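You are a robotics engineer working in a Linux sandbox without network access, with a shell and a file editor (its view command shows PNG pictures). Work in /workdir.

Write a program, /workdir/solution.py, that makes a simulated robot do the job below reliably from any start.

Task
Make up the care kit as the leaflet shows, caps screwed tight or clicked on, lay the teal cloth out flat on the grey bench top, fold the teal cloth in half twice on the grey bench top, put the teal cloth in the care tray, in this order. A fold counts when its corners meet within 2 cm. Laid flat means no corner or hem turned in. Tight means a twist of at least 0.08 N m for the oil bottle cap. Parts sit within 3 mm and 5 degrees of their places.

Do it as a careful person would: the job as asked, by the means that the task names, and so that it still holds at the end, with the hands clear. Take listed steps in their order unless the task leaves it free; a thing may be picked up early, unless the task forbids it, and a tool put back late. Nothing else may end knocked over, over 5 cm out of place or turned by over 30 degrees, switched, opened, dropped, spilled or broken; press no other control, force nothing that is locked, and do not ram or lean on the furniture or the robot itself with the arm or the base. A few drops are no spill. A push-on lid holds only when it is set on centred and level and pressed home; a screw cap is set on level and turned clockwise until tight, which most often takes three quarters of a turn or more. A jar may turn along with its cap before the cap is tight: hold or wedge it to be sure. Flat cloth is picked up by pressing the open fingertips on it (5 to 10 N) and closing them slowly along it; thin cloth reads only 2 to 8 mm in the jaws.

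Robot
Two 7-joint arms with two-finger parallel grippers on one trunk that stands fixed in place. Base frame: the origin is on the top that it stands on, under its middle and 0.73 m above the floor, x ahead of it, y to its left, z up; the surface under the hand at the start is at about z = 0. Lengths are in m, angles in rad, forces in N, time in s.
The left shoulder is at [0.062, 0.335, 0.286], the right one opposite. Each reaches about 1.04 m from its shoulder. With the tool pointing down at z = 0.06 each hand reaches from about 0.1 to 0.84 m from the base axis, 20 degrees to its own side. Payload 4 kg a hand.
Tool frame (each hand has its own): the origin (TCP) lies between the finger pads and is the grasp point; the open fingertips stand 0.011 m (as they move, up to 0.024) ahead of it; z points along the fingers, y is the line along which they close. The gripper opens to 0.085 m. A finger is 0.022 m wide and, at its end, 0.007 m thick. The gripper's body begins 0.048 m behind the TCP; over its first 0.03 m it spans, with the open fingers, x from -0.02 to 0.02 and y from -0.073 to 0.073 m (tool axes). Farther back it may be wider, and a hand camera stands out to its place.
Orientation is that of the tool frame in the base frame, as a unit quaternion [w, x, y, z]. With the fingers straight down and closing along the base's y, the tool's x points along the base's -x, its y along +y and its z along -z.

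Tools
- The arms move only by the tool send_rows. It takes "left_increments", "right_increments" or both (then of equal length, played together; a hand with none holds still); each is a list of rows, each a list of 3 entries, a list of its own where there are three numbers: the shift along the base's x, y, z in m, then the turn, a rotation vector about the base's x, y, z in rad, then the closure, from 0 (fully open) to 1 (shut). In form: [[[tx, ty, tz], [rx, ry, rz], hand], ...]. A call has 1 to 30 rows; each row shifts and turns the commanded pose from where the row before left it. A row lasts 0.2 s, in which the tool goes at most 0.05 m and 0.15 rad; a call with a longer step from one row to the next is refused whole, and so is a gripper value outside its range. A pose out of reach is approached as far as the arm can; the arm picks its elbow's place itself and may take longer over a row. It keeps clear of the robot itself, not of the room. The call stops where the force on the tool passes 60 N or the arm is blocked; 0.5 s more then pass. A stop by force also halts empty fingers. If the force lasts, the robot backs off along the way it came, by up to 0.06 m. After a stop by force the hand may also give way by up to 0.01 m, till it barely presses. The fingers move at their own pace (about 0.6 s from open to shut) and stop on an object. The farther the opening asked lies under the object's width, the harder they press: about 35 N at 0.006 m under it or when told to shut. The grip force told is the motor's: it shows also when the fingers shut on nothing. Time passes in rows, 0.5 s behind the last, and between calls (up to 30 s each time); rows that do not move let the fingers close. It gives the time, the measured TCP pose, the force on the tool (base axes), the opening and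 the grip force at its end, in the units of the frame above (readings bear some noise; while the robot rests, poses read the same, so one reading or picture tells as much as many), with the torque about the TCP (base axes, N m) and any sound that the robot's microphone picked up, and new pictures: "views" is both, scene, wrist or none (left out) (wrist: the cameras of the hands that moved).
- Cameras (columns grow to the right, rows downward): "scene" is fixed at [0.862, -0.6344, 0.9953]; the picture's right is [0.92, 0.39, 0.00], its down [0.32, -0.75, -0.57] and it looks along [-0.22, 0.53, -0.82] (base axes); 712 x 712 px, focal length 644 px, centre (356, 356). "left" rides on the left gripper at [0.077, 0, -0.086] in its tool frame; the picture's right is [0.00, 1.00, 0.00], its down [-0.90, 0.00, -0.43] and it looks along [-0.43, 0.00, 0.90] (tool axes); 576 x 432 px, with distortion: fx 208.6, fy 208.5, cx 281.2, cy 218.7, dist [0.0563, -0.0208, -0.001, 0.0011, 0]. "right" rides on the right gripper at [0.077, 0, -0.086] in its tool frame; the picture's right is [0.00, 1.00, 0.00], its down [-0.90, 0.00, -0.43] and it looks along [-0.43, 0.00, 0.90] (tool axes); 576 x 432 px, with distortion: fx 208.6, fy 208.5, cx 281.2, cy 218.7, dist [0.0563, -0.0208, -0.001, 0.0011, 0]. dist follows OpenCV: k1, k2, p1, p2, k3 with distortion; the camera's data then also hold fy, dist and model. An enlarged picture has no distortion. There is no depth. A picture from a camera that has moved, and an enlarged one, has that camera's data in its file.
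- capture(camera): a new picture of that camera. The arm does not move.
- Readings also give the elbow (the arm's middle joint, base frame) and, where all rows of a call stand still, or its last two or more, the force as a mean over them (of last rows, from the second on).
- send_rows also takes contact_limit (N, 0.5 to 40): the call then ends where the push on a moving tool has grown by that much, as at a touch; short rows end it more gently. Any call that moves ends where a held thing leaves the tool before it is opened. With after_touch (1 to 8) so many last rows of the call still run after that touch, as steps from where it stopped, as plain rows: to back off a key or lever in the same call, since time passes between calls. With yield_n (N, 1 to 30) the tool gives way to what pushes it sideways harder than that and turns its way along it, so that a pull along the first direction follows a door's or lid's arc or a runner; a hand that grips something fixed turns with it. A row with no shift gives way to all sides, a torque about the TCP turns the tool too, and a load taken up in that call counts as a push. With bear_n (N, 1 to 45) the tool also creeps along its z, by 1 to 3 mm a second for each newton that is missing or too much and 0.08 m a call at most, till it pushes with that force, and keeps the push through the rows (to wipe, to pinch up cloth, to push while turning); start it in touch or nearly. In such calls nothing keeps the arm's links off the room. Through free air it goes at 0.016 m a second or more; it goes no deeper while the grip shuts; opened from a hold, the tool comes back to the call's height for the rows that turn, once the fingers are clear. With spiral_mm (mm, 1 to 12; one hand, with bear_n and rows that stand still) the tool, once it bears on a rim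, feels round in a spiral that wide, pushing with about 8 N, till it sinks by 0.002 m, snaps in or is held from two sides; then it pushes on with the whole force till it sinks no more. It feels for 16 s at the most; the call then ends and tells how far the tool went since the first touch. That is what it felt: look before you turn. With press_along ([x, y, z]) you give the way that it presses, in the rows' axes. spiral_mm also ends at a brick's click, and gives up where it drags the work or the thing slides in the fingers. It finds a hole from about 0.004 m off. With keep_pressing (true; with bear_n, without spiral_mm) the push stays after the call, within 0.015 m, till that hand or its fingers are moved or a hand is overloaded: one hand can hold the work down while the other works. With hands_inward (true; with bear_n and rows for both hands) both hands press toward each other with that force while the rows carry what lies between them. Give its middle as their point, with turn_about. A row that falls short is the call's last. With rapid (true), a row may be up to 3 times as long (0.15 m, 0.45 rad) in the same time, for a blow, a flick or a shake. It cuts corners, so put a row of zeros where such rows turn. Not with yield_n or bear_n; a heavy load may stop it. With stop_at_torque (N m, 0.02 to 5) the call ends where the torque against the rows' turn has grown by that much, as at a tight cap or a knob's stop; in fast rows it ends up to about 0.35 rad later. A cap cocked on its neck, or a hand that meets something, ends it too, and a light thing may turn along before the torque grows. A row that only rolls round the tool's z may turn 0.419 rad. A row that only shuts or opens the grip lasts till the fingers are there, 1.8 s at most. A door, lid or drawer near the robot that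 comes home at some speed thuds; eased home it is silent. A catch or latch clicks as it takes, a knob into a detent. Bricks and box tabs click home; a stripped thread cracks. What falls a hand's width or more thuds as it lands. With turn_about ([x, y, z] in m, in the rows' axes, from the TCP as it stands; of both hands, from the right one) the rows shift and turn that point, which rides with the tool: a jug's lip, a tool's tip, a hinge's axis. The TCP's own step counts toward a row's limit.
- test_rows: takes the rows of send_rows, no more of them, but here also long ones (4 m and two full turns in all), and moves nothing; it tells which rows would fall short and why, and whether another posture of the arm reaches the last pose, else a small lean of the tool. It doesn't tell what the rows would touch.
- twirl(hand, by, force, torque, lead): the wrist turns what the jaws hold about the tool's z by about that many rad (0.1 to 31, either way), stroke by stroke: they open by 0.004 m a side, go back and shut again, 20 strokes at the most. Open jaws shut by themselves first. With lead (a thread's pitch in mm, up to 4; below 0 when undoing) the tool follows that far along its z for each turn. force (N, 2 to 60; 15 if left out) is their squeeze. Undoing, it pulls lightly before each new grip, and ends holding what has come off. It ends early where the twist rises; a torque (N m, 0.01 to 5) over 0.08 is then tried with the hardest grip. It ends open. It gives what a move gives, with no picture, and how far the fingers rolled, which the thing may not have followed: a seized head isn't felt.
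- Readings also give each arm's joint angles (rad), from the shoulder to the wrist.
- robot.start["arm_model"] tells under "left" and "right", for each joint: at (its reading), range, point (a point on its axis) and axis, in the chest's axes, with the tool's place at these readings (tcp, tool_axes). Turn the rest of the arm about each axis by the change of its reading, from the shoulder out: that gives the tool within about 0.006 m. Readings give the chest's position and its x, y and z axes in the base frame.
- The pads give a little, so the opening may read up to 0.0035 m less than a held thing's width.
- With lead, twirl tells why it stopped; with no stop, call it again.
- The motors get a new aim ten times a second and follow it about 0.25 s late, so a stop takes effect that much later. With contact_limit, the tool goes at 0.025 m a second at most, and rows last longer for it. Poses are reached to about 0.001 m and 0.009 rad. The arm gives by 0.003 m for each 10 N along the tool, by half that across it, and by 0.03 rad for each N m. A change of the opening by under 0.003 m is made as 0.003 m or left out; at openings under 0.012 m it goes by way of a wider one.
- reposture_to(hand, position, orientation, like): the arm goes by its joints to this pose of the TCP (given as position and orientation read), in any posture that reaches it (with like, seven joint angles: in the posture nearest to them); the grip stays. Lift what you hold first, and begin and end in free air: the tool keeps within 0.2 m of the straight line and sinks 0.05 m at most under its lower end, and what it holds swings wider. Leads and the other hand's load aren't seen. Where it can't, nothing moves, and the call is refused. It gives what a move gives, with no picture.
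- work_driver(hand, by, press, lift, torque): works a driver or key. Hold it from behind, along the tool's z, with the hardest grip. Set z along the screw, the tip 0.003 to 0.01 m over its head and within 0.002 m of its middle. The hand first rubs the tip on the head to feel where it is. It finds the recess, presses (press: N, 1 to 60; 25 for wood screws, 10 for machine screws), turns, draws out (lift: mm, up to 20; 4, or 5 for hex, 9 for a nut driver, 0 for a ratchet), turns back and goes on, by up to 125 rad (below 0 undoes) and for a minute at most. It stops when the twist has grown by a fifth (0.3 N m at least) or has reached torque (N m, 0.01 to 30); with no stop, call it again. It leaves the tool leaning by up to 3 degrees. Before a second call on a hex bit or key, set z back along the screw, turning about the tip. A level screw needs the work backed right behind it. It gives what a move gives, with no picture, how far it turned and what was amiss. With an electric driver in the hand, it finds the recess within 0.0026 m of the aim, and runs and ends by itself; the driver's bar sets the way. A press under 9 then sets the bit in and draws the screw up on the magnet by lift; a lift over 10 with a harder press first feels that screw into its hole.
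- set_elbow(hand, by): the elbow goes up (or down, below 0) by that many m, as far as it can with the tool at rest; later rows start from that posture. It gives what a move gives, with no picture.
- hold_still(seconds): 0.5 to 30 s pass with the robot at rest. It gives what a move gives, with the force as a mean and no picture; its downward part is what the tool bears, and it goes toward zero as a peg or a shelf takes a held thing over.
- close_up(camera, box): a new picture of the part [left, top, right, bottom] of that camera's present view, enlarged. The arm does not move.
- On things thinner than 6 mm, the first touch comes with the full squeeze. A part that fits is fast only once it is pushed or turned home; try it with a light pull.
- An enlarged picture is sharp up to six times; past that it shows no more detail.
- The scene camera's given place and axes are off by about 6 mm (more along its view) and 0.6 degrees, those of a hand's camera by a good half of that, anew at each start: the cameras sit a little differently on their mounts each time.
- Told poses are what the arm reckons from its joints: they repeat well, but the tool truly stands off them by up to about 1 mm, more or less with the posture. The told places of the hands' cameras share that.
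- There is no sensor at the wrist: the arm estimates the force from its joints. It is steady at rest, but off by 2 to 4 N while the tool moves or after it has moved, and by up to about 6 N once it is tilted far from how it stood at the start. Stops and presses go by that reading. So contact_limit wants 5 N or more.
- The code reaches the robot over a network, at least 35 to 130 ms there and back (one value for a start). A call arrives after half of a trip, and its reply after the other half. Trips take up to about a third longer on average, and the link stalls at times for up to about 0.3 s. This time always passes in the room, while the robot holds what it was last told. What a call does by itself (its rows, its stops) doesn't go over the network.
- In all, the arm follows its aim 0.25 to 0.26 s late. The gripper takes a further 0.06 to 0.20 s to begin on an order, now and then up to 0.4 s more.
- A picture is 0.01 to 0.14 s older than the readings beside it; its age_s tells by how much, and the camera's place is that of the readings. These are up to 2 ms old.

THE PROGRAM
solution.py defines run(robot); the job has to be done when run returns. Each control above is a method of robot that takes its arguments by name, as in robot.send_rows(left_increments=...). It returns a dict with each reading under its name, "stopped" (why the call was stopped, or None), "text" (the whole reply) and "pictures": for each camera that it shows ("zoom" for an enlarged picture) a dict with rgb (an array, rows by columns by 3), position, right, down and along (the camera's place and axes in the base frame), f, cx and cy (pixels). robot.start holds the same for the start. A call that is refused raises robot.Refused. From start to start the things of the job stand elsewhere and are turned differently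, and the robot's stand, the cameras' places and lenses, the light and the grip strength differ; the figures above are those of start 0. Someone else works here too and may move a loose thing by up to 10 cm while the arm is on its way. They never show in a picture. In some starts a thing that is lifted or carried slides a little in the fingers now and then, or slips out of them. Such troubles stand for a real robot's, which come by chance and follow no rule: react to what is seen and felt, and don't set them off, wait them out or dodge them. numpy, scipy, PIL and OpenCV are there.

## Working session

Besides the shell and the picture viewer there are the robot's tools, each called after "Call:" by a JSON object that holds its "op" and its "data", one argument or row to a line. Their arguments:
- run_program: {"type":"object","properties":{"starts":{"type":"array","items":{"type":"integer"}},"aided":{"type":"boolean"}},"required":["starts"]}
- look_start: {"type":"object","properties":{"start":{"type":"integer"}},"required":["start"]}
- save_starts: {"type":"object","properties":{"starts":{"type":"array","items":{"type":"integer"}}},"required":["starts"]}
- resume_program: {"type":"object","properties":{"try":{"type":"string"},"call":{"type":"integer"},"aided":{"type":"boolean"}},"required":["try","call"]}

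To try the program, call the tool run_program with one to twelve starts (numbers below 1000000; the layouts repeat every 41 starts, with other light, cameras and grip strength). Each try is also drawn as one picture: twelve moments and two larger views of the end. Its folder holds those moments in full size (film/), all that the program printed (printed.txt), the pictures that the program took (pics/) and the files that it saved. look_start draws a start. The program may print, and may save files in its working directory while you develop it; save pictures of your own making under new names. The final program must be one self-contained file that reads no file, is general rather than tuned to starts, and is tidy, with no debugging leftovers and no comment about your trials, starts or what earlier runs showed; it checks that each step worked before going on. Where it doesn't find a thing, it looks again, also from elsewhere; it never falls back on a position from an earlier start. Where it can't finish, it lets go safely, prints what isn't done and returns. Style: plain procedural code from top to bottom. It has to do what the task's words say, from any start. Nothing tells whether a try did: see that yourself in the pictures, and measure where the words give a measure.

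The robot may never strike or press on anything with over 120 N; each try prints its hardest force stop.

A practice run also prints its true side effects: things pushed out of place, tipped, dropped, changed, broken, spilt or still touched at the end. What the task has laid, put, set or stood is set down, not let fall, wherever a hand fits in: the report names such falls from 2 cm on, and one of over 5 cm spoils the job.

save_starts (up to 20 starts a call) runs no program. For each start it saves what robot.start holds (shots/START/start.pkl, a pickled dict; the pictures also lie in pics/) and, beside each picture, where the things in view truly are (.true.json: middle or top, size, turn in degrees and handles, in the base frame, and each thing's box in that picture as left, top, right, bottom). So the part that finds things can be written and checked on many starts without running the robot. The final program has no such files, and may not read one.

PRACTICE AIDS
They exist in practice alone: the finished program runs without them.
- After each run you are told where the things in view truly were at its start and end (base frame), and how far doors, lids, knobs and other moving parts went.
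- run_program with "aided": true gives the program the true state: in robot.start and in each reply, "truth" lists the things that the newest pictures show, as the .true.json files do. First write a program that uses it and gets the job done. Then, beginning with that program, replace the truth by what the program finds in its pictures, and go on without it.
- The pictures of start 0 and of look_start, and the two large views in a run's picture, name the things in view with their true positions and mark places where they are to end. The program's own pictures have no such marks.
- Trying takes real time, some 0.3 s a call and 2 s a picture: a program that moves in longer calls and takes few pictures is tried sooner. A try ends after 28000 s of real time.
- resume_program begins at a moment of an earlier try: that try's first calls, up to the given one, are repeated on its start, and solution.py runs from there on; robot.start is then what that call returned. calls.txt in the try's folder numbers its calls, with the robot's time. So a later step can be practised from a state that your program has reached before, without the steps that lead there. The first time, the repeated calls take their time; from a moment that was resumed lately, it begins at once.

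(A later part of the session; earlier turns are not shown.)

View /workdir/tmp/m.png

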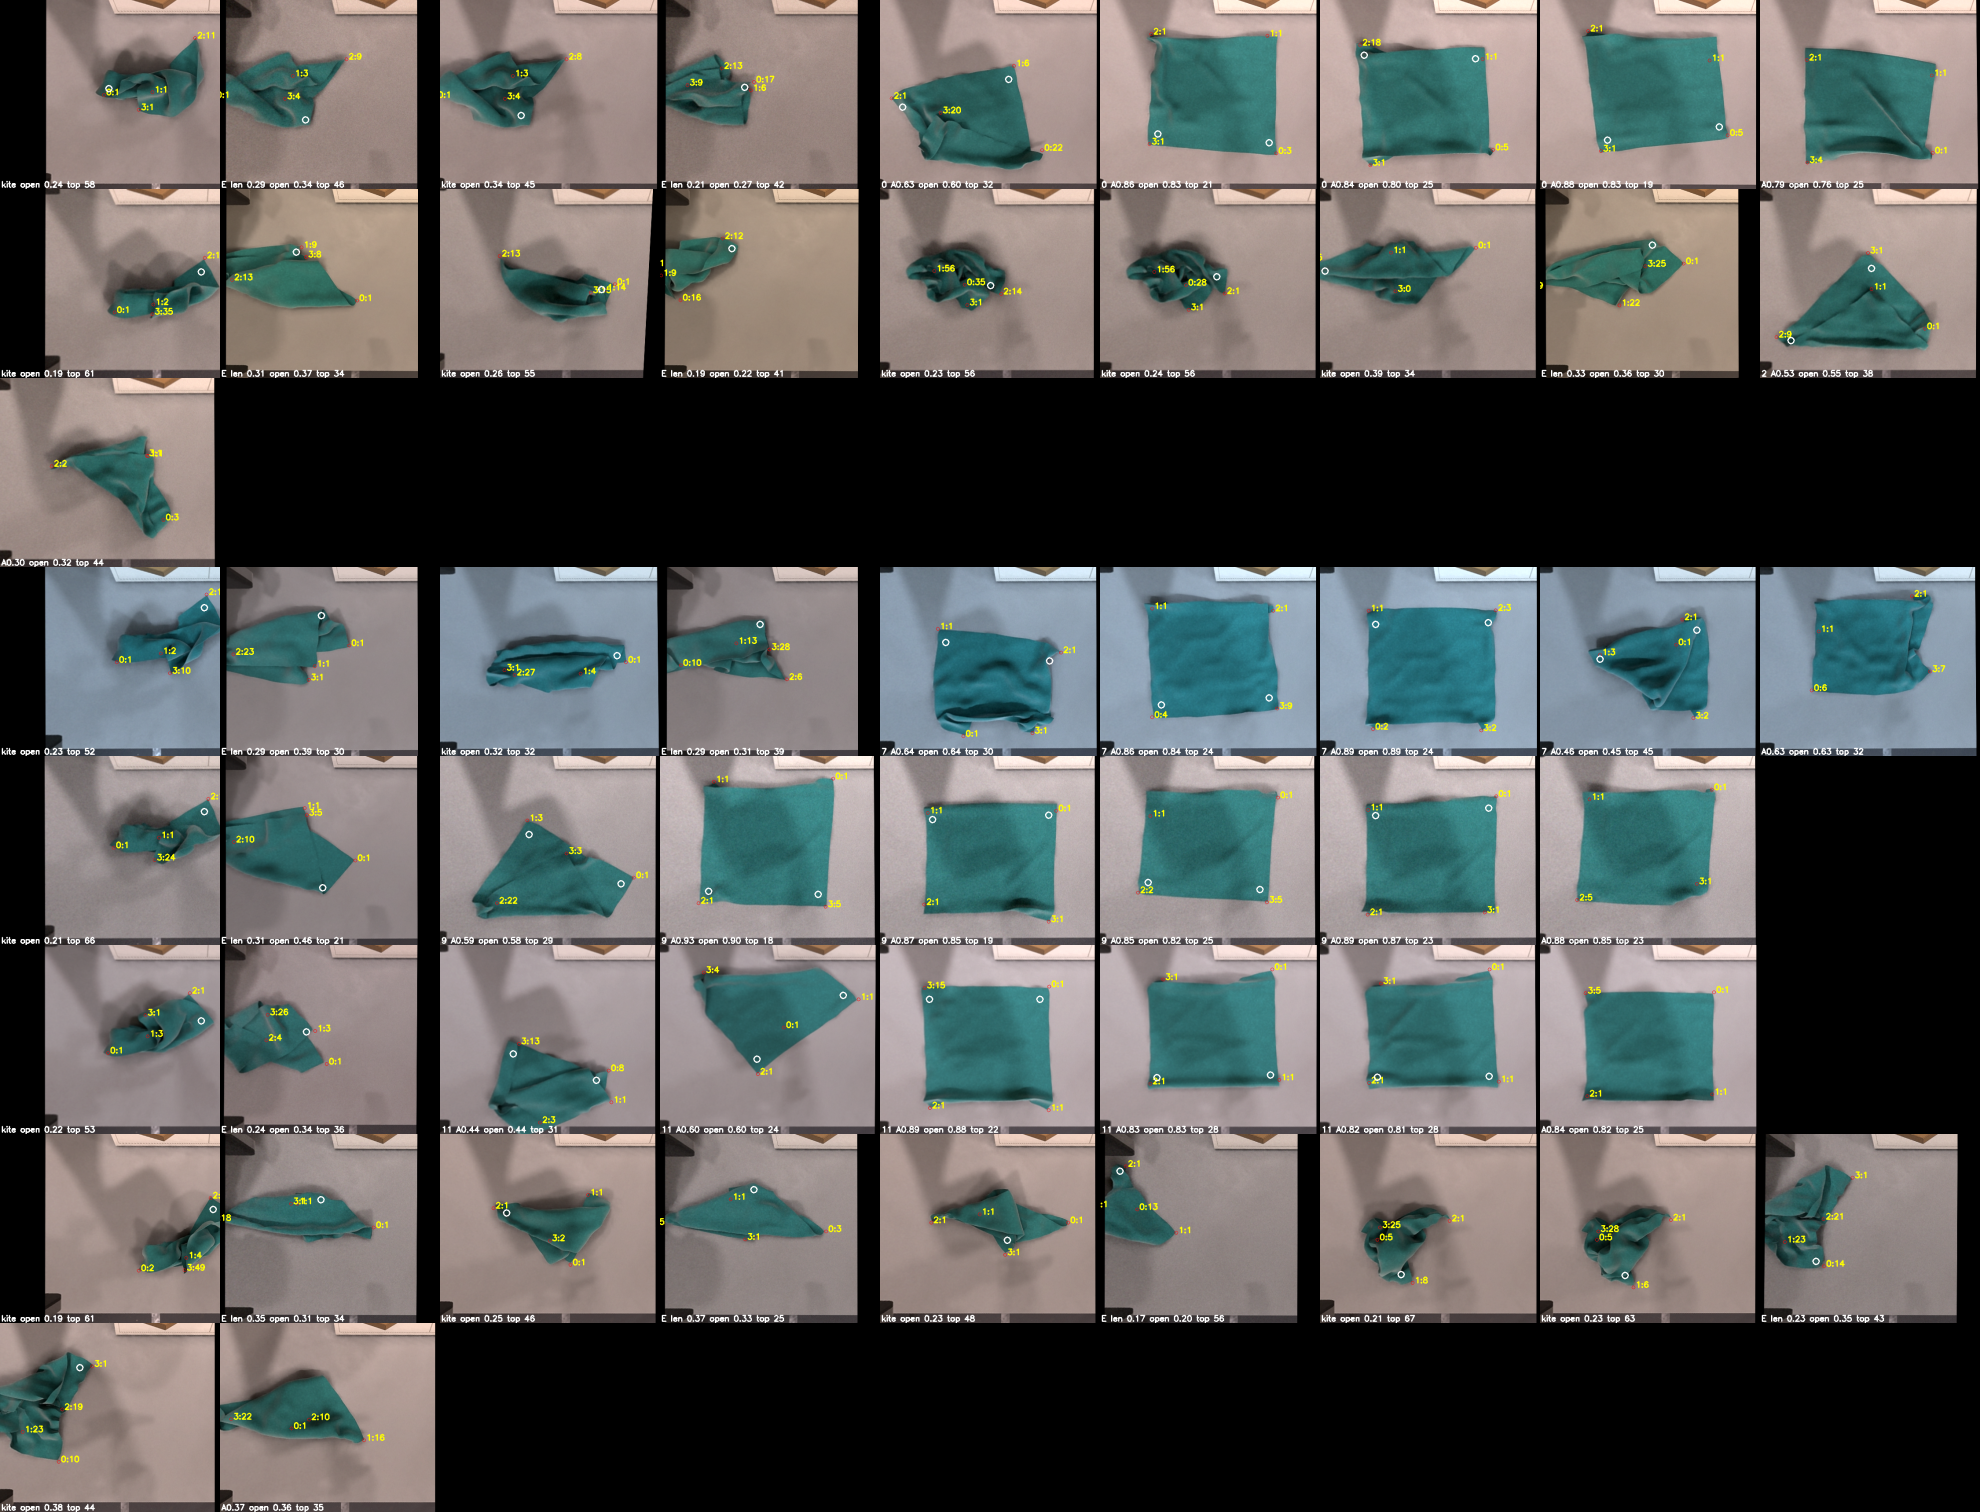

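```bash
cd /workdir; ls; cat src/a_core.py; cat src/z_dev.py
```

```text
build.sh
exp
pics
plans.py
runs
shots
solution.py
src
start0
tmp
tools.py
import numpy as np
import cv2
from scipy import ndimage
from scipy.optimize import least_squares
from scipy.spatial.transform import Rotation

HANDS = ("left", "right")
EX, EY, EZ = np.eye(3)
OPEN = 0.085
S = {}


class Failed(Exception):
    """A step could not be done."""


# ---------------------------------------------------------------- geometry

def vec(*a):
    return np.array(a, float)


def norm(v):
    return float(np.linalg.norm(v))


def unit(v):
    return np.asarray(v, float) / max(norm(v), 1e-12)


def rot(v):
    return cv2.Rodrigues(np.array(v, float))[0]


def rotvec(R):
    return Rotation.from_matrix(R).as_rotvec()


def wrap(a):
    return (a + np.pi) % (2 * np.pi) - np.pi


def heading(a):
    return vec(np.cos(a), np.sin(a), 0)


def bearing(v):
    return float(np.arctan2(v[1], v[0]))


def at(p, z):
    return vec(p[0], p[1], z)


def frame(z, y):
    """Axes (as columns) with the given z and with y as near to the given one as can be."""
    z = unit(z)
    x = unit(np.cross(y, z))
    return np.column_stack([x, np.cross(z, x), z])


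def down(yaw, lean=0.0):
    """Tool pointing down, its camera looking along the heading yaw; lean swings the fingers that way."""
    return frame(-EZ * np.cos(lean) + heading(yaw) * np.sin(lean), heading(yaw + np.pi / 2))


def yaw_of(R):
    return bearing(R[:, 1]) - np.pi / 2


# ---------------------------------------------------------------- motion

def note(reply):
    """Keeps the readings of a reply."""
    for h in HANDS:
        if h + "_position" in reply:
            w, x, y, z = reply[h + "_orientation"]
            S[h].update(p=vec(*reply[h + "_position"]), R=Rotation.from_quat([x, y, z, w]).as_matrix(),
                        gap=reply[h + "_finger_gap"], force=vec(*reply[h + "_contact_force"]),
                        q=vec(*reply[h + "_joint angles"]))
    return reply


def resync(h):
    """Takes the measured pose as the commanded one."""
    S[h].update(aim=S[h]["p"].copy(), aim_R=S[h]["R"].copy())


def begin(robot):
    S.update(robot=robot, left={}, right={}, scene={})
    note(robot.start)
    for h in HANDS:
        S[h]["grip"] = closure(S[h]["gap"])
        resync(h)


def closure(gap):
    return float(np.clip(1 - gap / OPEN, 0, 1))


def reach_of_tips(gap):
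    """How far the fingertips stand ahead of the TCP."""
    return 0.024 - 0.013 * (gap / OPEN) ** 2.6


def turn_between(h, p0, R0, roll, p1, R1):
    """Splits a turn into a swing of the tool's z and a roll round it that the last wrist joint allows."""
    axis = np.cross(R0[:, 2], R1[:, 2])
    swing = unit(axis) * np.arctan2(norm(axis), R0[:, 2] @ R1[:, 2])
    twist = float(rotvec((rot(swing) @ R0).T @ R1)[2])
    model = S["robot"].start["arm_model"][h]
    foot = vec(*model["point"][0])
    swept = wrap(bearing(p1 - 0.31 * R1[:, 2] - foot) - bearing(p0 - 0.31 * R0[:, 2] - foot))
    sense = np.sign(vec(*model["axis"][6]) @ vec(*model["tool_axes"][2]))
    ends = [(roll + sense * (t + swept), t) for t in (twist, twist - 2 * np.pi, twist + 2 * np.pi)]
    end, twist = min(ends, key=lambda e: 20 * max(0, abs(e[0]) - 3.0) + abs(e[1]))
    return swing, twist, end


def roll_along(h, poses):
    """The largest angle of the last wrist joint, and all its turning, on a way through these poses."""
    p, R, roll = S[h]["aim"], S[h]["aim_R"], S[h]["q"][6]
    most, turns = 0.0, []
    for p1, R1 in poses:
        _, twist, roll = turn_between(h, p, R, roll, p1, R1)
        p, R, most = p1, R1, max(most, abs(roll))
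        turns.append(abs(twist))
    return most, turns


def arm_span(h, p, R):
    """From the shoulder to the wrist."""
    return norm(p - 0.31 * R[:, 2] - vec(0.06, 0.33 if h == "left" else -0.33, 0.286))


def leaned(h, p, R, axis=None):
    """The axes R, leaned no more than it takes to reach p with a bent elbow."""
    if axis is None:
        axis = unit(np.cross(p - vec(0.06, 0.33 if h == "left" else -0.33, 0), EZ))
    options = [rot(axis * a) @ R for a in sorted(np.radians(np.arange(-40, 41, 2)), key=abs)]
    return min(options, key=lambda option: max(arm_span(h, p, option), 0.69))


def rows_for(legs):
    """Rows for legs such as {"left": (position, axes, gap), "speed": m a second}; None keeps what is."""
    hands = [h for h in HANDS if any(h in leg for leg in legs)]
    state = {h: [S[h]["aim"], S[h]["aim_R"], S[h]["grip"], S[h]["q"][6]] for h in hands}
    poses = {h: [] for h in hands}
    for leg in legs:
        parts, n = {}, leg.get("rows", 1)
        for h in hands:
            p0, R0, g0, roll = state[h]
            p1, R1, gap = (tuple(leg.get(h, ())) + (None,) * 3)[:3]
            p1, R1 = (p0 if p1 is None else vec(*p1)), (R0 if R1 is None else R1)
            g1 = g0 if gap is None else closure(gap)
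            swing, twist, roll = turn_between(h, p0, R0, roll, p1, R1)
            n = max(n, norm(p1 - p0) / (0.2 * leg.get("speed", 0.24)), np.hypot(norm(swing), twist) / 0.147)
            parts[h], state[h] = (p0, p1, R0, swing, twist, g0, g1), [p1, R1, g1, roll]
        n = int(np.ceil(n - 1e-6))
        for h, (p0, p1, R0, swing, twist, g0, g1) in parts.items():
            for t in np.arange(1, n + 1) / n:
                g = g0 + t * (g1 - g0) if leg.get("ease") else g1
                poses[h].append((p0 + t * (p1 - p0), rot(t * swing) @ R0 @ rot(EZ * t * twist), g))
    return poses


def move(*legs, **options):
    """Plays the legs one after the other; gives the last reply."""
    poses = rows_for(legs)
    count = len(next(iter(poses.values())))
    for first in range(0, count, 30):
        rows = {}
        for h, path in poses.items():
            rows[h + "_increments"] = []
            for p, R, g in path[first:first + 30]:
                step = [(p - S[h]["aim"]).tolist(), rotvec(R @ S[h]["aim_R"].T).tolist(), float(np.clip(g, 0, 1))]
                rows[h + "_increments"].append(step)
                S[h].update(aim=p, aim_R=R, grip=g)
        reply = note(S["robot"].send_rows(**rows, **options))
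        off = {h: norm(S[h]["p"] - S[h]["aim"]) > 0.008 or norm(rotvec(S[h]["R"] @ S[h]["aim_R"].T)) > 0.06
               for h in poses}
        trace("move", reply, poses, off)
        reply["short"] = any(off.values()) and "bear_n" not in options
        if reply["stopped"] or reply["short"]:
            break
    for h in poses:
        if reply["stopped"] or off[h] or "bear_n" in options or norm(S[h]["p"] - S[h]["aim"]) > 0.0025:
            resync(h)
    return reply


def go(h, p=None, R=None, gap=None, speed=0.24, **options):
    return move({h: (p, R, gap), "speed": speed}, **options)


# ---------------------------------------------------------------- pictures

def view_of(camera, pic):
    """A picture with its camera's place, corrected by what is known of the mount."""
    v = dict(rgb=pic["rgb"], camera=camera, f=pic["f"], fy=pic.get("fy", pic["f"]), cx=pic["cx"], cy=pic["cy"],
             dist=pic.get("dist"), told_p=vec(*pic["position"]),
             told_R=Rotation.from_matrix(np.column_stack([pic["right"], pic["down"], pic["along"]])).as_matrix())
    if camera in HANDS:
        v.update(tcp=S[camera]["p"].copy(), tool=S[camera]["R"].copy(), gap=S[camera]["gap"])
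    return mounted(v, S[camera].get("mount", np.zeros(6)))


def mounted(v, mount):
    return dict(v, p=v["told_p"] + v["told_R"] @ mount[:3], R=v["told_R"] @ rot(mount[3:]))


def project(v, points):
    q = (np.asarray(points, float) - v["p"]) @ v["R"]
    z = np.maximum(q[..., 2], 1e-3)
    x, y = q[..., 0] / z, q[..., 1] / z
    if v["dist"] is not None:
        k1, k2, p1, p2, _ = v["dist"]
        r2 = np.minimum(x * x + y * y, 3.0)
        s = 1 + k1 * r2 + k2 * r2 * r2
        x, y = x * s + 2 * p1 * x * y + p2 * (r2 + 2 * x * x), y * s + p1 * (r2 + 2 * y * y) + 2 * p2 * x * y
    return np.stack([v["f"] * x + v["cx"] - 0.5, v["fy"] * y + v["cy"] - 0.5], -1)


def ray(v, pixel):
    return unit(v["R"] @ vec((pixel[0] + 0.5 - v["cx"]) / v["f"], (pixel[1] + 0.5 - v["cy"]) / v["fy"], 1))


def camera_now(camera):
    """The camera's whole view as it stands now, without a picture."""
    first = S["robot"].start
    v = view_of(camera, first["pictures"][camera])
    if camera in HANDS:
        w, x, y, z = first[camera + "_orientation"]
        turn = S[camera]["R"] @ Rotation.from_quat([x, y, z, w]).as_matrix().T
        v["told_p"] = S[camera]["p"] + turn @ (v["told_p"] - vec(*first[camera + "_position"]))
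        v["told_R"] = turn @ v["told_R"]
    return mounted(v, np.zeros(6))


def snap(camera, centre, radius, height=None):
    """An enlarged picture of a ball round centre, or of a drum of that half height."""
    v = camera_now(camera)
    if height is None:
        across = frame(centre - v["p"], v["R"][:, 1])
        rim = [centre + radius * across @ heading(a) for a in np.arange(12) * np.pi / 6]
    else:
        rim = [centre + radius * heading(a) + EZ * z for a in np.arange(12) * np.pi / 6 for z in (-height, height)]
    uv = project(v, rim)
    size = vec(v["rgb"].shape[1], v["rgb"].shape[0])
    low, high = np.clip(uv.min(0), 0, size), np.clip(uv.max(0), 0, size)
    half = np.minimum(np.maximum((high - low) / 2, size / 12), size / 2)
    middle = np.clip((low + high) / 2, half, size - half)
    box = [int(round(b)) for b in (*(middle - half), *(middle + half))]
    reply = note(S["robot"].close_up(camera=camera, box=box))
    v = view_of(camera, reply["pictures"]["zoom"])
    trace("snap", reply, v)
    return v


def hand_for_eye(h, eye, R):
    """Where the TCP has to be for the hand's camera to be at eye."""
    return vec(*eye) - R @ vec(0.077, 0, -0.086)


def plan_view(v, centre, half, z=0.0, pitch=0.001, image=None):
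    """The picture redrawn on the level z: rows run along x, columns along y. Also gives what was in view."""
    n = int(round(2 * half / pitch))
    steps = (np.arange(n) + 0.5) * pitch - half
    x, y = np.meshgrid(centre[0] + steps, centre[1] + steps, indexing="ij")
    uv = project(v, np.stack([x, y, np.full_like(x, z)], -1)).astype(np.float32)
    image = v["rgb"] if image is None else image
    seen = cv2.remap(np.ones(image.shape[:2], np.uint8), uv[..., 0], uv[..., 1], cv2.INTER_NEAREST) > 0
    return cv2.remap(image, uv[..., 0], uv[..., 1], cv2.INTER_LINEAR), seen

# ---- development helpers
import time, pickle, os
from PIL import Image
T0=time.time(); CNT=[0]; TRUTH={}
def fmt(x):
    if isinstance(x,np.ndarray): return str(np.round(x,4).tolist())
    if isinstance(x,(float,np.floating)): return str(round(float(x),4))
    if isinstance(x,(list,tuple)): return '('+' '.join(fmt(y) for y in x)+')'
    if isinstance(x,dict): return '{'+' '.join(str(k)+':'+fmt(y) for k,y in x.items())+'}'
    return str(x)
def log(*a):
    with open('log.txt','a') as f: f.write(' '.join(fmt(x) for x in a)+'\n')
def keep_truth(reply):
    for t in reply.get('truth') or []:
        TRUTH[t['name']+(' top' if 'top' in t and t['name']=='care tray' else '')]=t
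def trace(kind,*a):
    if kind=='move':
        reply,poses,off=a
        keep_truth(reply)
        extra=reply['text'].split('chest axes')[1].split('\n',1)[1:]
        log('  mv t=%.1f w=%d'%(reply['clock'],time.time()-T0),*[(h[0],len(poses[h]),S[h]['p'],'e',np.round(1000*(S[h]['p']-S[h]['aim']),1),'gap',S[h]['gap'],'F',S[h]['force'],'q7',S[h]['q'][6],'OFF' if off[h] else '') for h in poses],*[e[:400] for e in extra])
    elif kind=='snap':
        reply,v=a
        keep_truth(reply)
        CNT[0]+=1; v['id']=CNT[0]
        ok,buf=cv2.imencode('.png',v['rgb'][...,::-1]); open('v%03d.png'%CNT[0],'wb').write(buf.tobytes())
        pickle.dump(dict({k:x for k,x in v.items() if k!='rgb'},truth=dict(TRUTH)),open('v%03d.pkl'%CNT[0],'wb'))
        log('  snap',CNT[0],v['camera'])
    elif kind=='img':
        Image.fromarray(a[1]).save('d%03d_%s.png'%(CNT[0],a[0]))
    else: log(kind,*a)
IDS={(0.4754, 0.432, 0.3127): 0, (0.3919, 0.5143, 0.3505): 1, (0.4647, 0.5045, 0.2773): 2, (0.3949, 0.3744, 0.3131): 3, (0.4372, 0.4503, 0.3449): 4, (0.4168, 0.3496, 0.292): 5, (0.4627, 0.4927, 0.2627): 6, (0.4794, 0.5658, 0.2987): 7, (0.442, 0.4768, 0.2466): 8, (0.4069, 0.477, 0.3294): 9, (0.4994, 0.4907, 0.326): 10, (0.4241, 0.5352, 0.335): 11, (0.4317, 0.4536, 0.2793): 12, (0.516, 0.4579, 0.2992): 13, (0.4185, 0.4665, 0.3023): 14, (0.4406, 0.4909, 0.2819): 15, (0.4945, 0.5117, 0.2654): 16, (0.4664, 0.5258, 0.2838): 17, (0.2601, 0.7613, 0.2477): 18, (0.4245, 0.4613, 0.2662): 19, (0.4976, 0.4952, 0.251): 20, (0.4447, 0.4432, 0.2562): 21, (0.3929, 0.427, 0.3225): 22, (0.4583, 0.5027, 0.334): 23, (0.4159, 0.4688, 0.2643): 24, (0.4575, 0.5974, 0.2679): 25, (0.4112, 0.4731, 0.278): 26, (0.3949, 0.4362, 0.3239): 27, (0.4059, 0.4524, 0.288): 28, (0.3978, 0.3708, 0.3398): 29}
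def start_id(): return IDS.get(tuple(S["robot"].start["left_position"]),-1)
```

```bash
cd /workdir; cat exp/cl.py; cat exp/c3.py; cat build.sh plans.py tools.py
```

```text
SIDE=0.29
WORK=vec(0.545,-0.11,0)
def balanced(v):
    c=cv2.GaussianBlur(v['rgb'],(0,0),0.8).astype(np.float32)+2
    flat,seen=plan_view(v,WORK,0.3,pitch=0.005,image=c)
    px=flat[seen]; px=px[px[:,1]>np.percentile(px[:,1],30)]
    ratio=px[:,0]/px[:,1]
    px=px[ratio>np.percentile(ratio,40)]
    return c/np.median(px,0)
def teal(v):
    c=balanced(v)
    r,g,b=c[...,0],c[...,1],c[...,2]
    return ((g-r)/(g+r)>0.12)&(abs(g-b)/(g+b)<0.13)&(g>0.1)
def outline(v,centre=WORK,half=0.40):
    m,seen=plan_view(v,centre,half,0.003,image=teal(v).astype(np.uint8)*255)
    m=cv2.morphologyEx((m>127).astype(np.uint8),cv2.MORPH_CLOSE,np.ones((5,5),np.uint8))
    cs,_=cv2.findContours(m,cv2.RETR_EXTERNAL,cv2.CHAIN_APPROX_NONE)
    c=max(cs,key=cv2.contourArea)
    P=(c[:,0,::-1]+0.5)*0.001-half+centre[:2]
    if np.sum(P[:,0]*np.roll(P[:,1],-1)-P[:,1]*np.roll(P[:,0],-1))<0: P=P[::-1]
    P=ndimage.gaussian_filter1d(P,1.2,axis=0,mode='wrap')
    s=np.r_[0,np.cumsum(np.linalg.norm(np.diff(np.vstack([P,P[:1]]),axis=0),axis=1))]
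    t=np.arange(0,s[-1],0.001)
    P=np.column_stack([np.interp(t,s[:-1],P[:,0]),np.interp(t,s[:-1],P[:,1]),0*t])
    S['dbg']=(v,centre,half)
    return P,cv2.contourArea(c)*1e-6/SIDE**2
def show(P,marks=(),text=''):
    v,centre,half=S['dbg']
    img,_=plan_view(v,centre,half,0.003); img=np.clip(img*(130/max(np.median(img[img>0]),1)),0,255).astype(np.uint8)
    def px(k): q=((vec(*k[:2])-centre[:2]+half)*1000).astype(int); return int(q[1]),int(q[0])
    t=TRUTH.get('teal cloth')
    if t:
        for i,k in enumerate(t['own_corners']):
            cv2.circle(img,px(k),4,(255,0,0),1); cv2.putText(img,'%d:%d'%(i,k[2]*1000),(px(k)[0]+5,px(k)[1]),0,0.6,(255,255,0),2)
        log('TRUTH',t['own_corners'],t['lies_open'],t['top_z']); text+=' open %.2f top %d'%(t['lies_open'],t['top_z']*1000)
    for m in marks: cv2.circle(img,px(m),7,(255,255,255),2)
    img=np.ascontiguousarray(img[180:610,150:650]); cv2.putText(img,text,(3,425),0,0.6,(255,255,255),2)
    trace('img','plan',img)
def look(c=WORK,r=0.26):
    R=down(-np.pi/2)
    move({'right':(hand_for_eye('right',at(c+vec(-0.02,0.08,0),0.45),R),R,OPEN),'left':([0.5,0.3,0.34],None,OPEN)})
    return outline(snap('right',c,r,0.0))
def turning(P,k):
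    a,b=P-np.roll(P,k,0),np.roll(P,-k,0)-P
    return np.arctan2(np.cross(a,b)[:,2],(a*b).sum(1))
def vertices(P):
    t=turning(P,10)+turning(P,22)
    return np.flatnonzero((t==ndimage.maximum_filter1d(t,31,mode='wrap'))&(t>1.1))
def hems(P,far=None):
    n=len(P); out=[]; V=vertices(P)
    for i in V:
        for j in V:
            run=P[(i+np.arange((j-i)%n+1))%n]
            d=norm(P[j]-P[i])
            if d<0.12 or len(run)>420: continue
            u=unit(P[j]-P[i]); w=np.cross(EZ,u)
            dev=(run-P[i])@w
            a1=bearing(vec(*(np.array([u,w])@(P[(i-35)%n]-P[i])))); a2=bearing(vec(*(np.array([-u,w])@(P[(j+35)%n]-P[j]))))
            pen=[min(abs(a-np.pi/2),0.8) for a in (a1,a2)]
            score=min(d,SIDE)-4*max(0,d-SIDE-0.01)-2.0*max(0,-dev.min())-1.0*dev.max()-0.07*min(pen)-0.04*max(pen)
            if far is not None: score+=0.4*(max(P[i]@far,P[j]@far)-(P@far).max())+0.1*(min(P[i]@far,P[j]@far)-(P@far).max())
            out.append((score,P[i],P[j],u,w))
    return sorted(out,key=lambda e:-e[0])

def stand(p,R,gap,h=0.0):
    return at(p,h+0.011*abs(R[2,0])+0.007*abs(R[2,1]))-reach_of_tips(gap)*R[:,2]
def on_table(h,p,yaw):
    R=down(yaw); return leaned(h,at(p,0.03),R,R[:,1])
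def holds(h): return S[h]['gap']>0.0007
def pinch(grips,gap=0.04,force=7,depth=0.004):
    r=move({h:(stand(p,R,gap,0.10),R,gap) for h,(p,R) in grips.items()},{h:(stand(p,R,gap,depth),) for h,(p,R) in grips.items()})
    if r['stopped'] or r['short']: return False
    move({**{h:() for h in grips},'rows':2},{**{h:(None,None,0.0) for h in grips},'rows':5,'ease':True},bear_n=force)
    log('GAPS',[S[h]['gap'] for h in grips])
    return all(holds(h) for h in grips)
def let_go(gap=0.05):
    hs=[h for h in HANDS if holds(h) and S[h]['gap']<0.02]
    if len(hs)==1 and S[hs[0]]['p'][2]>0.1:
        h=hs[0]; o=HANDS[h=='left']; s=1 if h=='left' else -1
        move({o:(vec(0.5,-0.1-s*0.3,0.3),down(yaw_of(S[o]['R'])))})
        move({h:(vec(0.55,-0.1-s*0.08,max(S[h]['p'][2],0.25)),down(yaw_of(S[h]['R'])))},{h:(vec(0.52,-0.1+s*0.12,0.04),)})
    elif hs: move({h:(at(S[h]['p'],min(0.04,S[h]['p'][2])),) for h in hs})
    move({'left':(None,None,gap),'right':(None,None,gap),'rows':3},{h:(at(S[h]['p'],max(0.14,S[h]['p'][2])),) for h in HANDS})
def pair(x,z,span,yaw,y=WORK[1],gap=None,tilt=0.0):
    d={}
    for h,s in (('left',1),('right',-1)):
        p=vec(x,y+s*span/2,z); R=rot(EY*tilt)@down(yaw[h])
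        R=leaned(h,p,R,None if z>0.06 else EX)
        d[h]=(p-0.02*R[:,2],R,gap)
    return d
def pair_yaws(points,turn,hands=HANDS):
    yaw={}
    for h,p in zip(HANDS,points):
        def cost(y):
            most,turns=roll_along(h,[(at(p,0.03),down(y+turn)),(vec(0.55,WORK[1]+(0.13 if h=='left' else -0.13),0.3),down(y))])
            return 10*max(0,most-2.75)+10*(turns[1]>3)+0.1*turns[0]+(y<0)*(h=='right')*0.6+(y>0)*(h=='left')*0.6
        yaw[h]=min((-np.pi/2,np.pi/2),key=cost)
    return yaw
def tips(h): return S[h]['p']+0.02*S[h]['R'][:,2]
def stretch(limit):
    for k in range(3):
        span=norm(tips('left')-tips('right'))
        if span>limit-0.004: break
        r=move({h:(S[h]['p']+s*EY*(limit-span)/2,) for h,s in zip(HANDS,(1,-1))},contact_limit=6)
        pull=(S['right']['force'][1]-S['left']['force'][1])/2
        if pull>1.8 or not all(map(holds,HANDS)): break
    span=norm(tips('left')-tips('right')); log('STRETCH',span,S['left']['force'],S['right']['force'])
    return span
def raise_pair(yaw,turn,z=0.33):
    a,b=tips('left'),tips('right'); mid=(a+b)/2; span=norm(a-b)
    legs=[{h:(S[h]['p']+vec(0,0,0.04),) for h in HANDS}]
    turn0=wrap(bearing(a-b)-np.pi/2)
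    y0={h:yaw_of(S[h]['R']) for h in HANDS}
    for t in (0.33,0.67,1.0):
        c=mid+t*(vec(0.55,WORK[1],0)-mid); u=heading(np.pi/2+turn0*(1-t)); leg={}
        for h,s in zip(HANDS,(1,-1)):
            p=at(c+s*u*span/2,0.05+(z-0.05)*t); R=leaned(h,p,down(y0[h]+t*wrap(yaw[h]-y0[h])))
            leg[h]=(p-0.02*R[:,2],R)
        legs.append(leg)
    r=move(*legs)
    return not r['stopped'] and not r['short'] and all(map(holds,HANDS))
def lay(way,span,yaw,gap,shake=True):
    def X(s): return (0.385+s if way>0 else 0.70-s)
    if shake:
        d={h+'_increments':[[[x,0,z],[0,0,0],1.0] for x,z in ((0.05,0),(0,0),(-0.10,0),(0,0),(0.10,0),(0,0),(-0.05,0))] for h in HANDS}
        move(pair(0.53,0.33,span,yaw))
        r=note(S['robot'].send_rows(rapid=True,**d)); log('shake',r['stopped'],r['clock'])
    r=move(pair(X(0.0),0.31,span,yaw),{'rows':3},dict(pair(X(0.03),0.25,span,yaw),speed=0.18),dict(pair(X(0.21),0.07,span,yaw),speed=0.18),dict(pair(X(0.275),0.015,span,yaw),speed=0.15),dict(pair(X(0.28),0.007,span,yaw),speed=0.05))
    if r['stopped'] or r['short']: return False
    snap('right',tips('right'),0.04)
    move({**{h:(S[h]['p']+EX*way*gap/2,None,gap) for h in HANDS},'rows':4,'ease':True},bear_n=3)
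    move({h:(S[h]['p']+vec(0,0,0.1),) for h in HANDS})
    return True
def lift_and_lay(a,b,outer,gap,limit):
    if (a-b)@vec(-0.25,1,0)<0: a,b=b,a
    turn=wrap(bearing(a-b)-np.pi/2)
    yaw=pair_yaws((a,b),turn); way=np.sign(outer@heading(turn))
    if not pinch({h:(p,on_table(h,p,yaw[h]+turn)) for h,p in zip(HANDS,(a,b))},gap): return None
    if not raise_pair(yaw,turn): return None
    span=stretch(limit)-0.012
    if not all(map(holds,HANDS)): return None
    snap('scene',vec(0.56,-0.11,0.2),0.25)
    return way if lay(way,span,yaw,gap,shake=S['sid']%2) else None
def corner_scores(P):
    n=len(P); out=[]
    for i in vertices(P):
        sc=0
        for s in (1,-1):
            run=P[(i+s*np.arange(4,70))%n]; length=20
            for m in range(20,66,5):
                u=unit(run[m]-run[0])
                if abs(np.cross(run[:m]-run[0],u)[:,2]).max()<0.0022: length=m
            sc+=length/130
        ang=np.pi-turning(P,25)[i]
        out.append((sc-abs(ang-np.pi/2)*1.2+3*norm(P[i]-P.mean(0)),i))
    return sorted(out,reverse=True)
def inward(P,k,r=0.04): return unit(P[np.linalg.norm(P-k,axis=1)<r].mean(0)-k)
def easy_yaw(h,p,yaw,then=()):
    return min((yaw,yaw+np.pi),key=lambda y:(lambda m,t:10*max(0,m-2.7)+sum(t))(*roll_along(h,[(at(p,0.03),down(y))]+[(q,down(y+d)) for q,d in then])))
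def kite(P):
    i=corner_scores(P)[0][1]; d=inward(P,P[i]); g=P[i]+0.028*d
    show(P,[g],'kite')
    yaw=easy_yaw('right',g,bearing(d))
    if not pinch({'right':(g,on_table('right',g,yaw))},0.036): return None
    def pose(x,y,z):
        p=vec(x,y,z); return {'right':(p,leaned('right',p,down(-np.pi/2)))}
    r=move({'right':(at(S['right']['p'],0.15),)},pose(0.52,-0.06,0.44))
    if r['stopped']: return None
    note(S['robot'].send_rows(rapid=True,right_increments=[[[0,0,z],[0,0,0],1.0] for z in (-0.08,0.08,-0.08,0.08,0)]))
    R=down(np.pi)
    r=move(pose(0.52,0.03,0.42),pose(0.52,-0.04,0.32),pose(0.52,-0.26,0.10),{**pose(0.52,-0.36,0.03),'left':(hand_for_eye('left',[0.55,0.0,0.42],down(-np.pi/2)),down(-np.pi/2))})
    if r['stopped'] or not holds('right'): return None
    P,A=outline(snap('left',vec(0.52,-0.13,0),0.22,0))
    a=at(tips('right'),0); dist=np.linalg.norm(P-a,axis=1)
    ax=unit(P[np.argmax(dist)]-a); side=np.cross(EZ,ax)
    sc=abs((P-a)@side)-1.0*np.maximum(0,abs(dist-0.265)-0.03)+0.03*np.clip(turning(P,18),0,1.8)
    e=P[np.argmax(sc)]; d=inward(P,e); g=e+0.014*d
    show(P,[g],'E len %.2f'%dist.max())
    y=easy_yaw('left',g,bearing(d))
    if not pinch({'left':(g,on_table('left',g,y))},0.034): return None
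    yaw={h:yaw_of(S[h]['R']) for h in HANDS}
    yaw={h:min((np.pi/2,-np.pi/2),key=lambda y:abs(wrap(y-yaw[h]))) for h in HANDS}
    if not raise_pair(yaw,0): return None
    span=stretch(0.42)-0.012
    if not all(map(holds,HANDS)): return None
    snap('scene',vec(0.56,-0.11,0.2),0.25)
    return 1 if lay(1,span,yaw,0.036,shake=S['sid']%2) else None
def square_fit(P):
    (cx,cy),(w,h),ang=cv2.minAreaRect((P[:,:2]*1000).astype(np.float32))
    u=heading(np.radians(ang)); v=np.cross(EZ,u); c=vec(cx,cy,0)/1000; w/=1000; h/=1000
    if abs(u[0])<abs(v[0]): u,v,w,h=v,u,h,w
    u=u*np.sign(u[0]); v=np.cross(EZ,u)
    K=[P[np.argmax(P@(i*u+j*v))] for i,j in ((1,1),(1,-1),(-1,-1),(-1,1))]
    return c,u,v,w,h,K
def is_flat(P,A):
    K=square_fit(P)[5]
    sides=[norm(K[i]-K[i-1]) for i in range(4)]; diag=[norm(K[i]-K[i-2]) for i in range(2)]
    log('FLAT?',A,sides,diag)
    return A>0.93 and min(sides)>SIDE-0.018 and min(diag)>SIDE*1.414-0.022
def fold1(P):
    c,u,v,w,h,K=square_fit(P)
    a,b=(K[0]+K[3])/2,(K[1]+K[2])/2; d=unit(a-b); a,b=a-0.02*d,b+0.02*d
    show(P,[a,b],'fold1')
    turn=wrap(bearing(d)-np.pi/2); yaw=pair_yaws((a,b),turn)
    if not pinch({h:(p,on_table(h,p,yaw[h]+turn)) for h,p in zip(HANDS,(a,b))},0.04): return False
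    span=norm(a-b)
    x=(a+b)[0]/2
    r=move({h:(S[h]['p']+vec(0,0,0.04),) for h in HANDS},pair(0.60,0.165,span,yaw),{'rows':3})
    snap('scene',vec(0.6,-0.11,0.1),0.2)
    r=move(dict(pair(0.57,0.125,span,yaw,tilt=-0.1),speed=0.12),dict(pair(0.47,0.035,span,yaw,tilt=-0.5),speed=0.12),dict(pair(0.44,0.012,span,yaw,tilt=-0.5),speed=0.08))
    move({**{h:(S[h]['p']+vec(-0.004,0,0.006),None,0.02) for h in HANDS},'rows':3},dict({h:(S[h]['p']+vec(-0.04,0,0.03),) for h in HANDS},speed=0.1),{h:(S[h]['p']+vec(-0.03,0,0.12),) for h in HANDS})
    return True
def drape(g,along,length,end,way,gap):
    h='right'; yaw=easy_yaw(h,g,bearing(along),[(end,wrap(2*(bearing(way)-np.pi/2-bearing(along)))/2)])
    if not pinch({h:(g,on_table(h,g,yaw))},gap): return False
    yaw+=wrap(2*(bearing(way)-np.pi/2-yaw))/2
    def pose(s,z,tilt,speed):
        p=at(end-s*way,z); R=rot(np.cross(EZ,way)*tilt)@down(yaw); R=leaned(h,p,R,way)
        return {h:(p-0.02*R[:,2],R),'speed':speed}
    move({h:(at(S[h]['p'],0.10),),'speed':0.12},pose(0.16,length+0.035,0,0.15),{'rows':3})
    snap('scene',tips(h)-0.08*EZ,0.15)
    move(pose(0.13,length-0.02,0.1,0.12),pose(0.03,0.04+end[2],0.5,0.12),pose(0,0.016+end[2],0.5,0.08))
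    move({h:(S[h]['p']+0.004*way+0.006*EZ,None,0.028),'rows':3},{h:(S[h]['p']+0.04*way+0.03*EZ,),'speed':0.1},{h:(S[h]['p']+0.03*way+0.12*EZ,)})
    return True
def fold2(P):
    c,u,v,w,h,K=square_fit(P)
    g=sum(K)/4; show(P,[g],'fold2')
    return drape(g,u,0.145,vec(0.5,-0.2,0),-EY,0.055)
def run(robot):
    begin(robot); keep_truth(robot.start); S['sid']=sid=start_id()
    log(robot.test_rows(left_increments=[[[0.5,0,0],[0,0,0],0],[[-0.5,0,0],[0,0,1.5],0]]))
    log(robot.test_rows(left_increments=[[[0.05,0,0],[0,0,0],0]]))
    move({'left':([0.5,0.35,0.36],),'right':([0.45,-0.05,0.34],)})
    way=None; best=0
    for it in range(6):
        P,A=look(c=vec(0.53,0,0) if it==0 else WORK)
        if is_flat(P,A): break
        H=hems(P,None if way is None else -way*EX)
        if not H or H[0][0]<0.16 or A<0.42 or (way and A<best+0.02 and A<0.6):
            way=kite(P); best=0
        else:
            sc,a,b,u,w=H[0]; g=[a+0.018*u+0.025*w,b+0.025*w-0.018*u]; log('HEM',sc,norm(a-b))
            show(P,g,'%d A%.2f'%(sid,A)); best=A
            way=lift_and_lay(g[0],g[1],-w,0.036,0.33)
        if way is None: let_go()
    else:
        P,A=look(); show(P,[],'A%.2f'%A)
        if not is_flat(P,A): return
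    if not fold1(P): return
    P,A=look()
    if not fold2(P): return
    P,A=look(); show(P,[],'A%.2f'%A)
#!/bin/bash
cd /workdir; cat src/*.py "$@" > solution.py; python3 -c "import ast;ast.parse(open('solution.py').read())"; wc -l solution.py; date
import sys
from tools import *
rows=[[rd(f) for f in sorted(glob.glob(d+'/d*%s*png'%(sys.argv[3] if len(sys.argv)>3 else 'plan')))] for d in sorted(glob.glob(f'runs/{sys.argv[1]}*'),key=lambda d:int(''.join(c for c in d.split('start')[-1].split('_')[0] if c.isdigit()) or 0))]
n=min(max(map(len,rows)),9); ims=[]
for r in rows:
    for k in range(0,max(len(r),1),n): ims+=r[k:k+n]+[np.zeros((2,2,3),np.uint8)+0]*(n-len(r[k:k+n]))
ims=[i if i.shape[0]>2 else np.zeros((20,20,3),np.uint8) for i in ims]
montage(ims,n,'tmp/m.png',float(sys.argv[2]))
import numpy as np, cv2, json, pickle, glob
from PIL import Image
def montage(ims, cols, out, scale=1.0, labels=None):
    ims=[cv2.resize(i,None,fx=scale,fy=scale,interpolation=cv2.INTER_AREA if scale<1 else cv2.INTER_CUBIC) if scale!=1 else i.copy() for i in ims]
    h=max(i.shape[0] for i in ims); w=max(i.shape[1] for i in ims)
    rows=(len(ims)+cols-1)//cols
    M=np.zeros((rows*h,cols*w,3),np.uint8)
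    for k,i in enumerate(ims):
        i=np.ascontiguousarray(i)
        if labels is not None: cv2.putText(i,str(labels[k]),(4,18),0,0.6,(255,255,0),2)
        M[k//cols*h:k//cols*h+i.shape[0],k%cols*w:k%cols*w+i.shape[1]]=i
    Image.fromarray(M).save(out)
def start(n): return pickle.load(open(f'/workdir/shots/{n}/start.pkl','rb'))
def truth(n):
    d={}
    for c in ('left','right','scene'):
        for t in json.load(open(f'/workdir/shots/{n}/pics/000_{c}.true.json'))['things']:
            nm=t['name']+(' top' if 'top' in t and t['name']=='care tray' else '')
            d[nm]=t
    return d
def rd(p): return np.array(Image.open(p).convert('RGB'))
```

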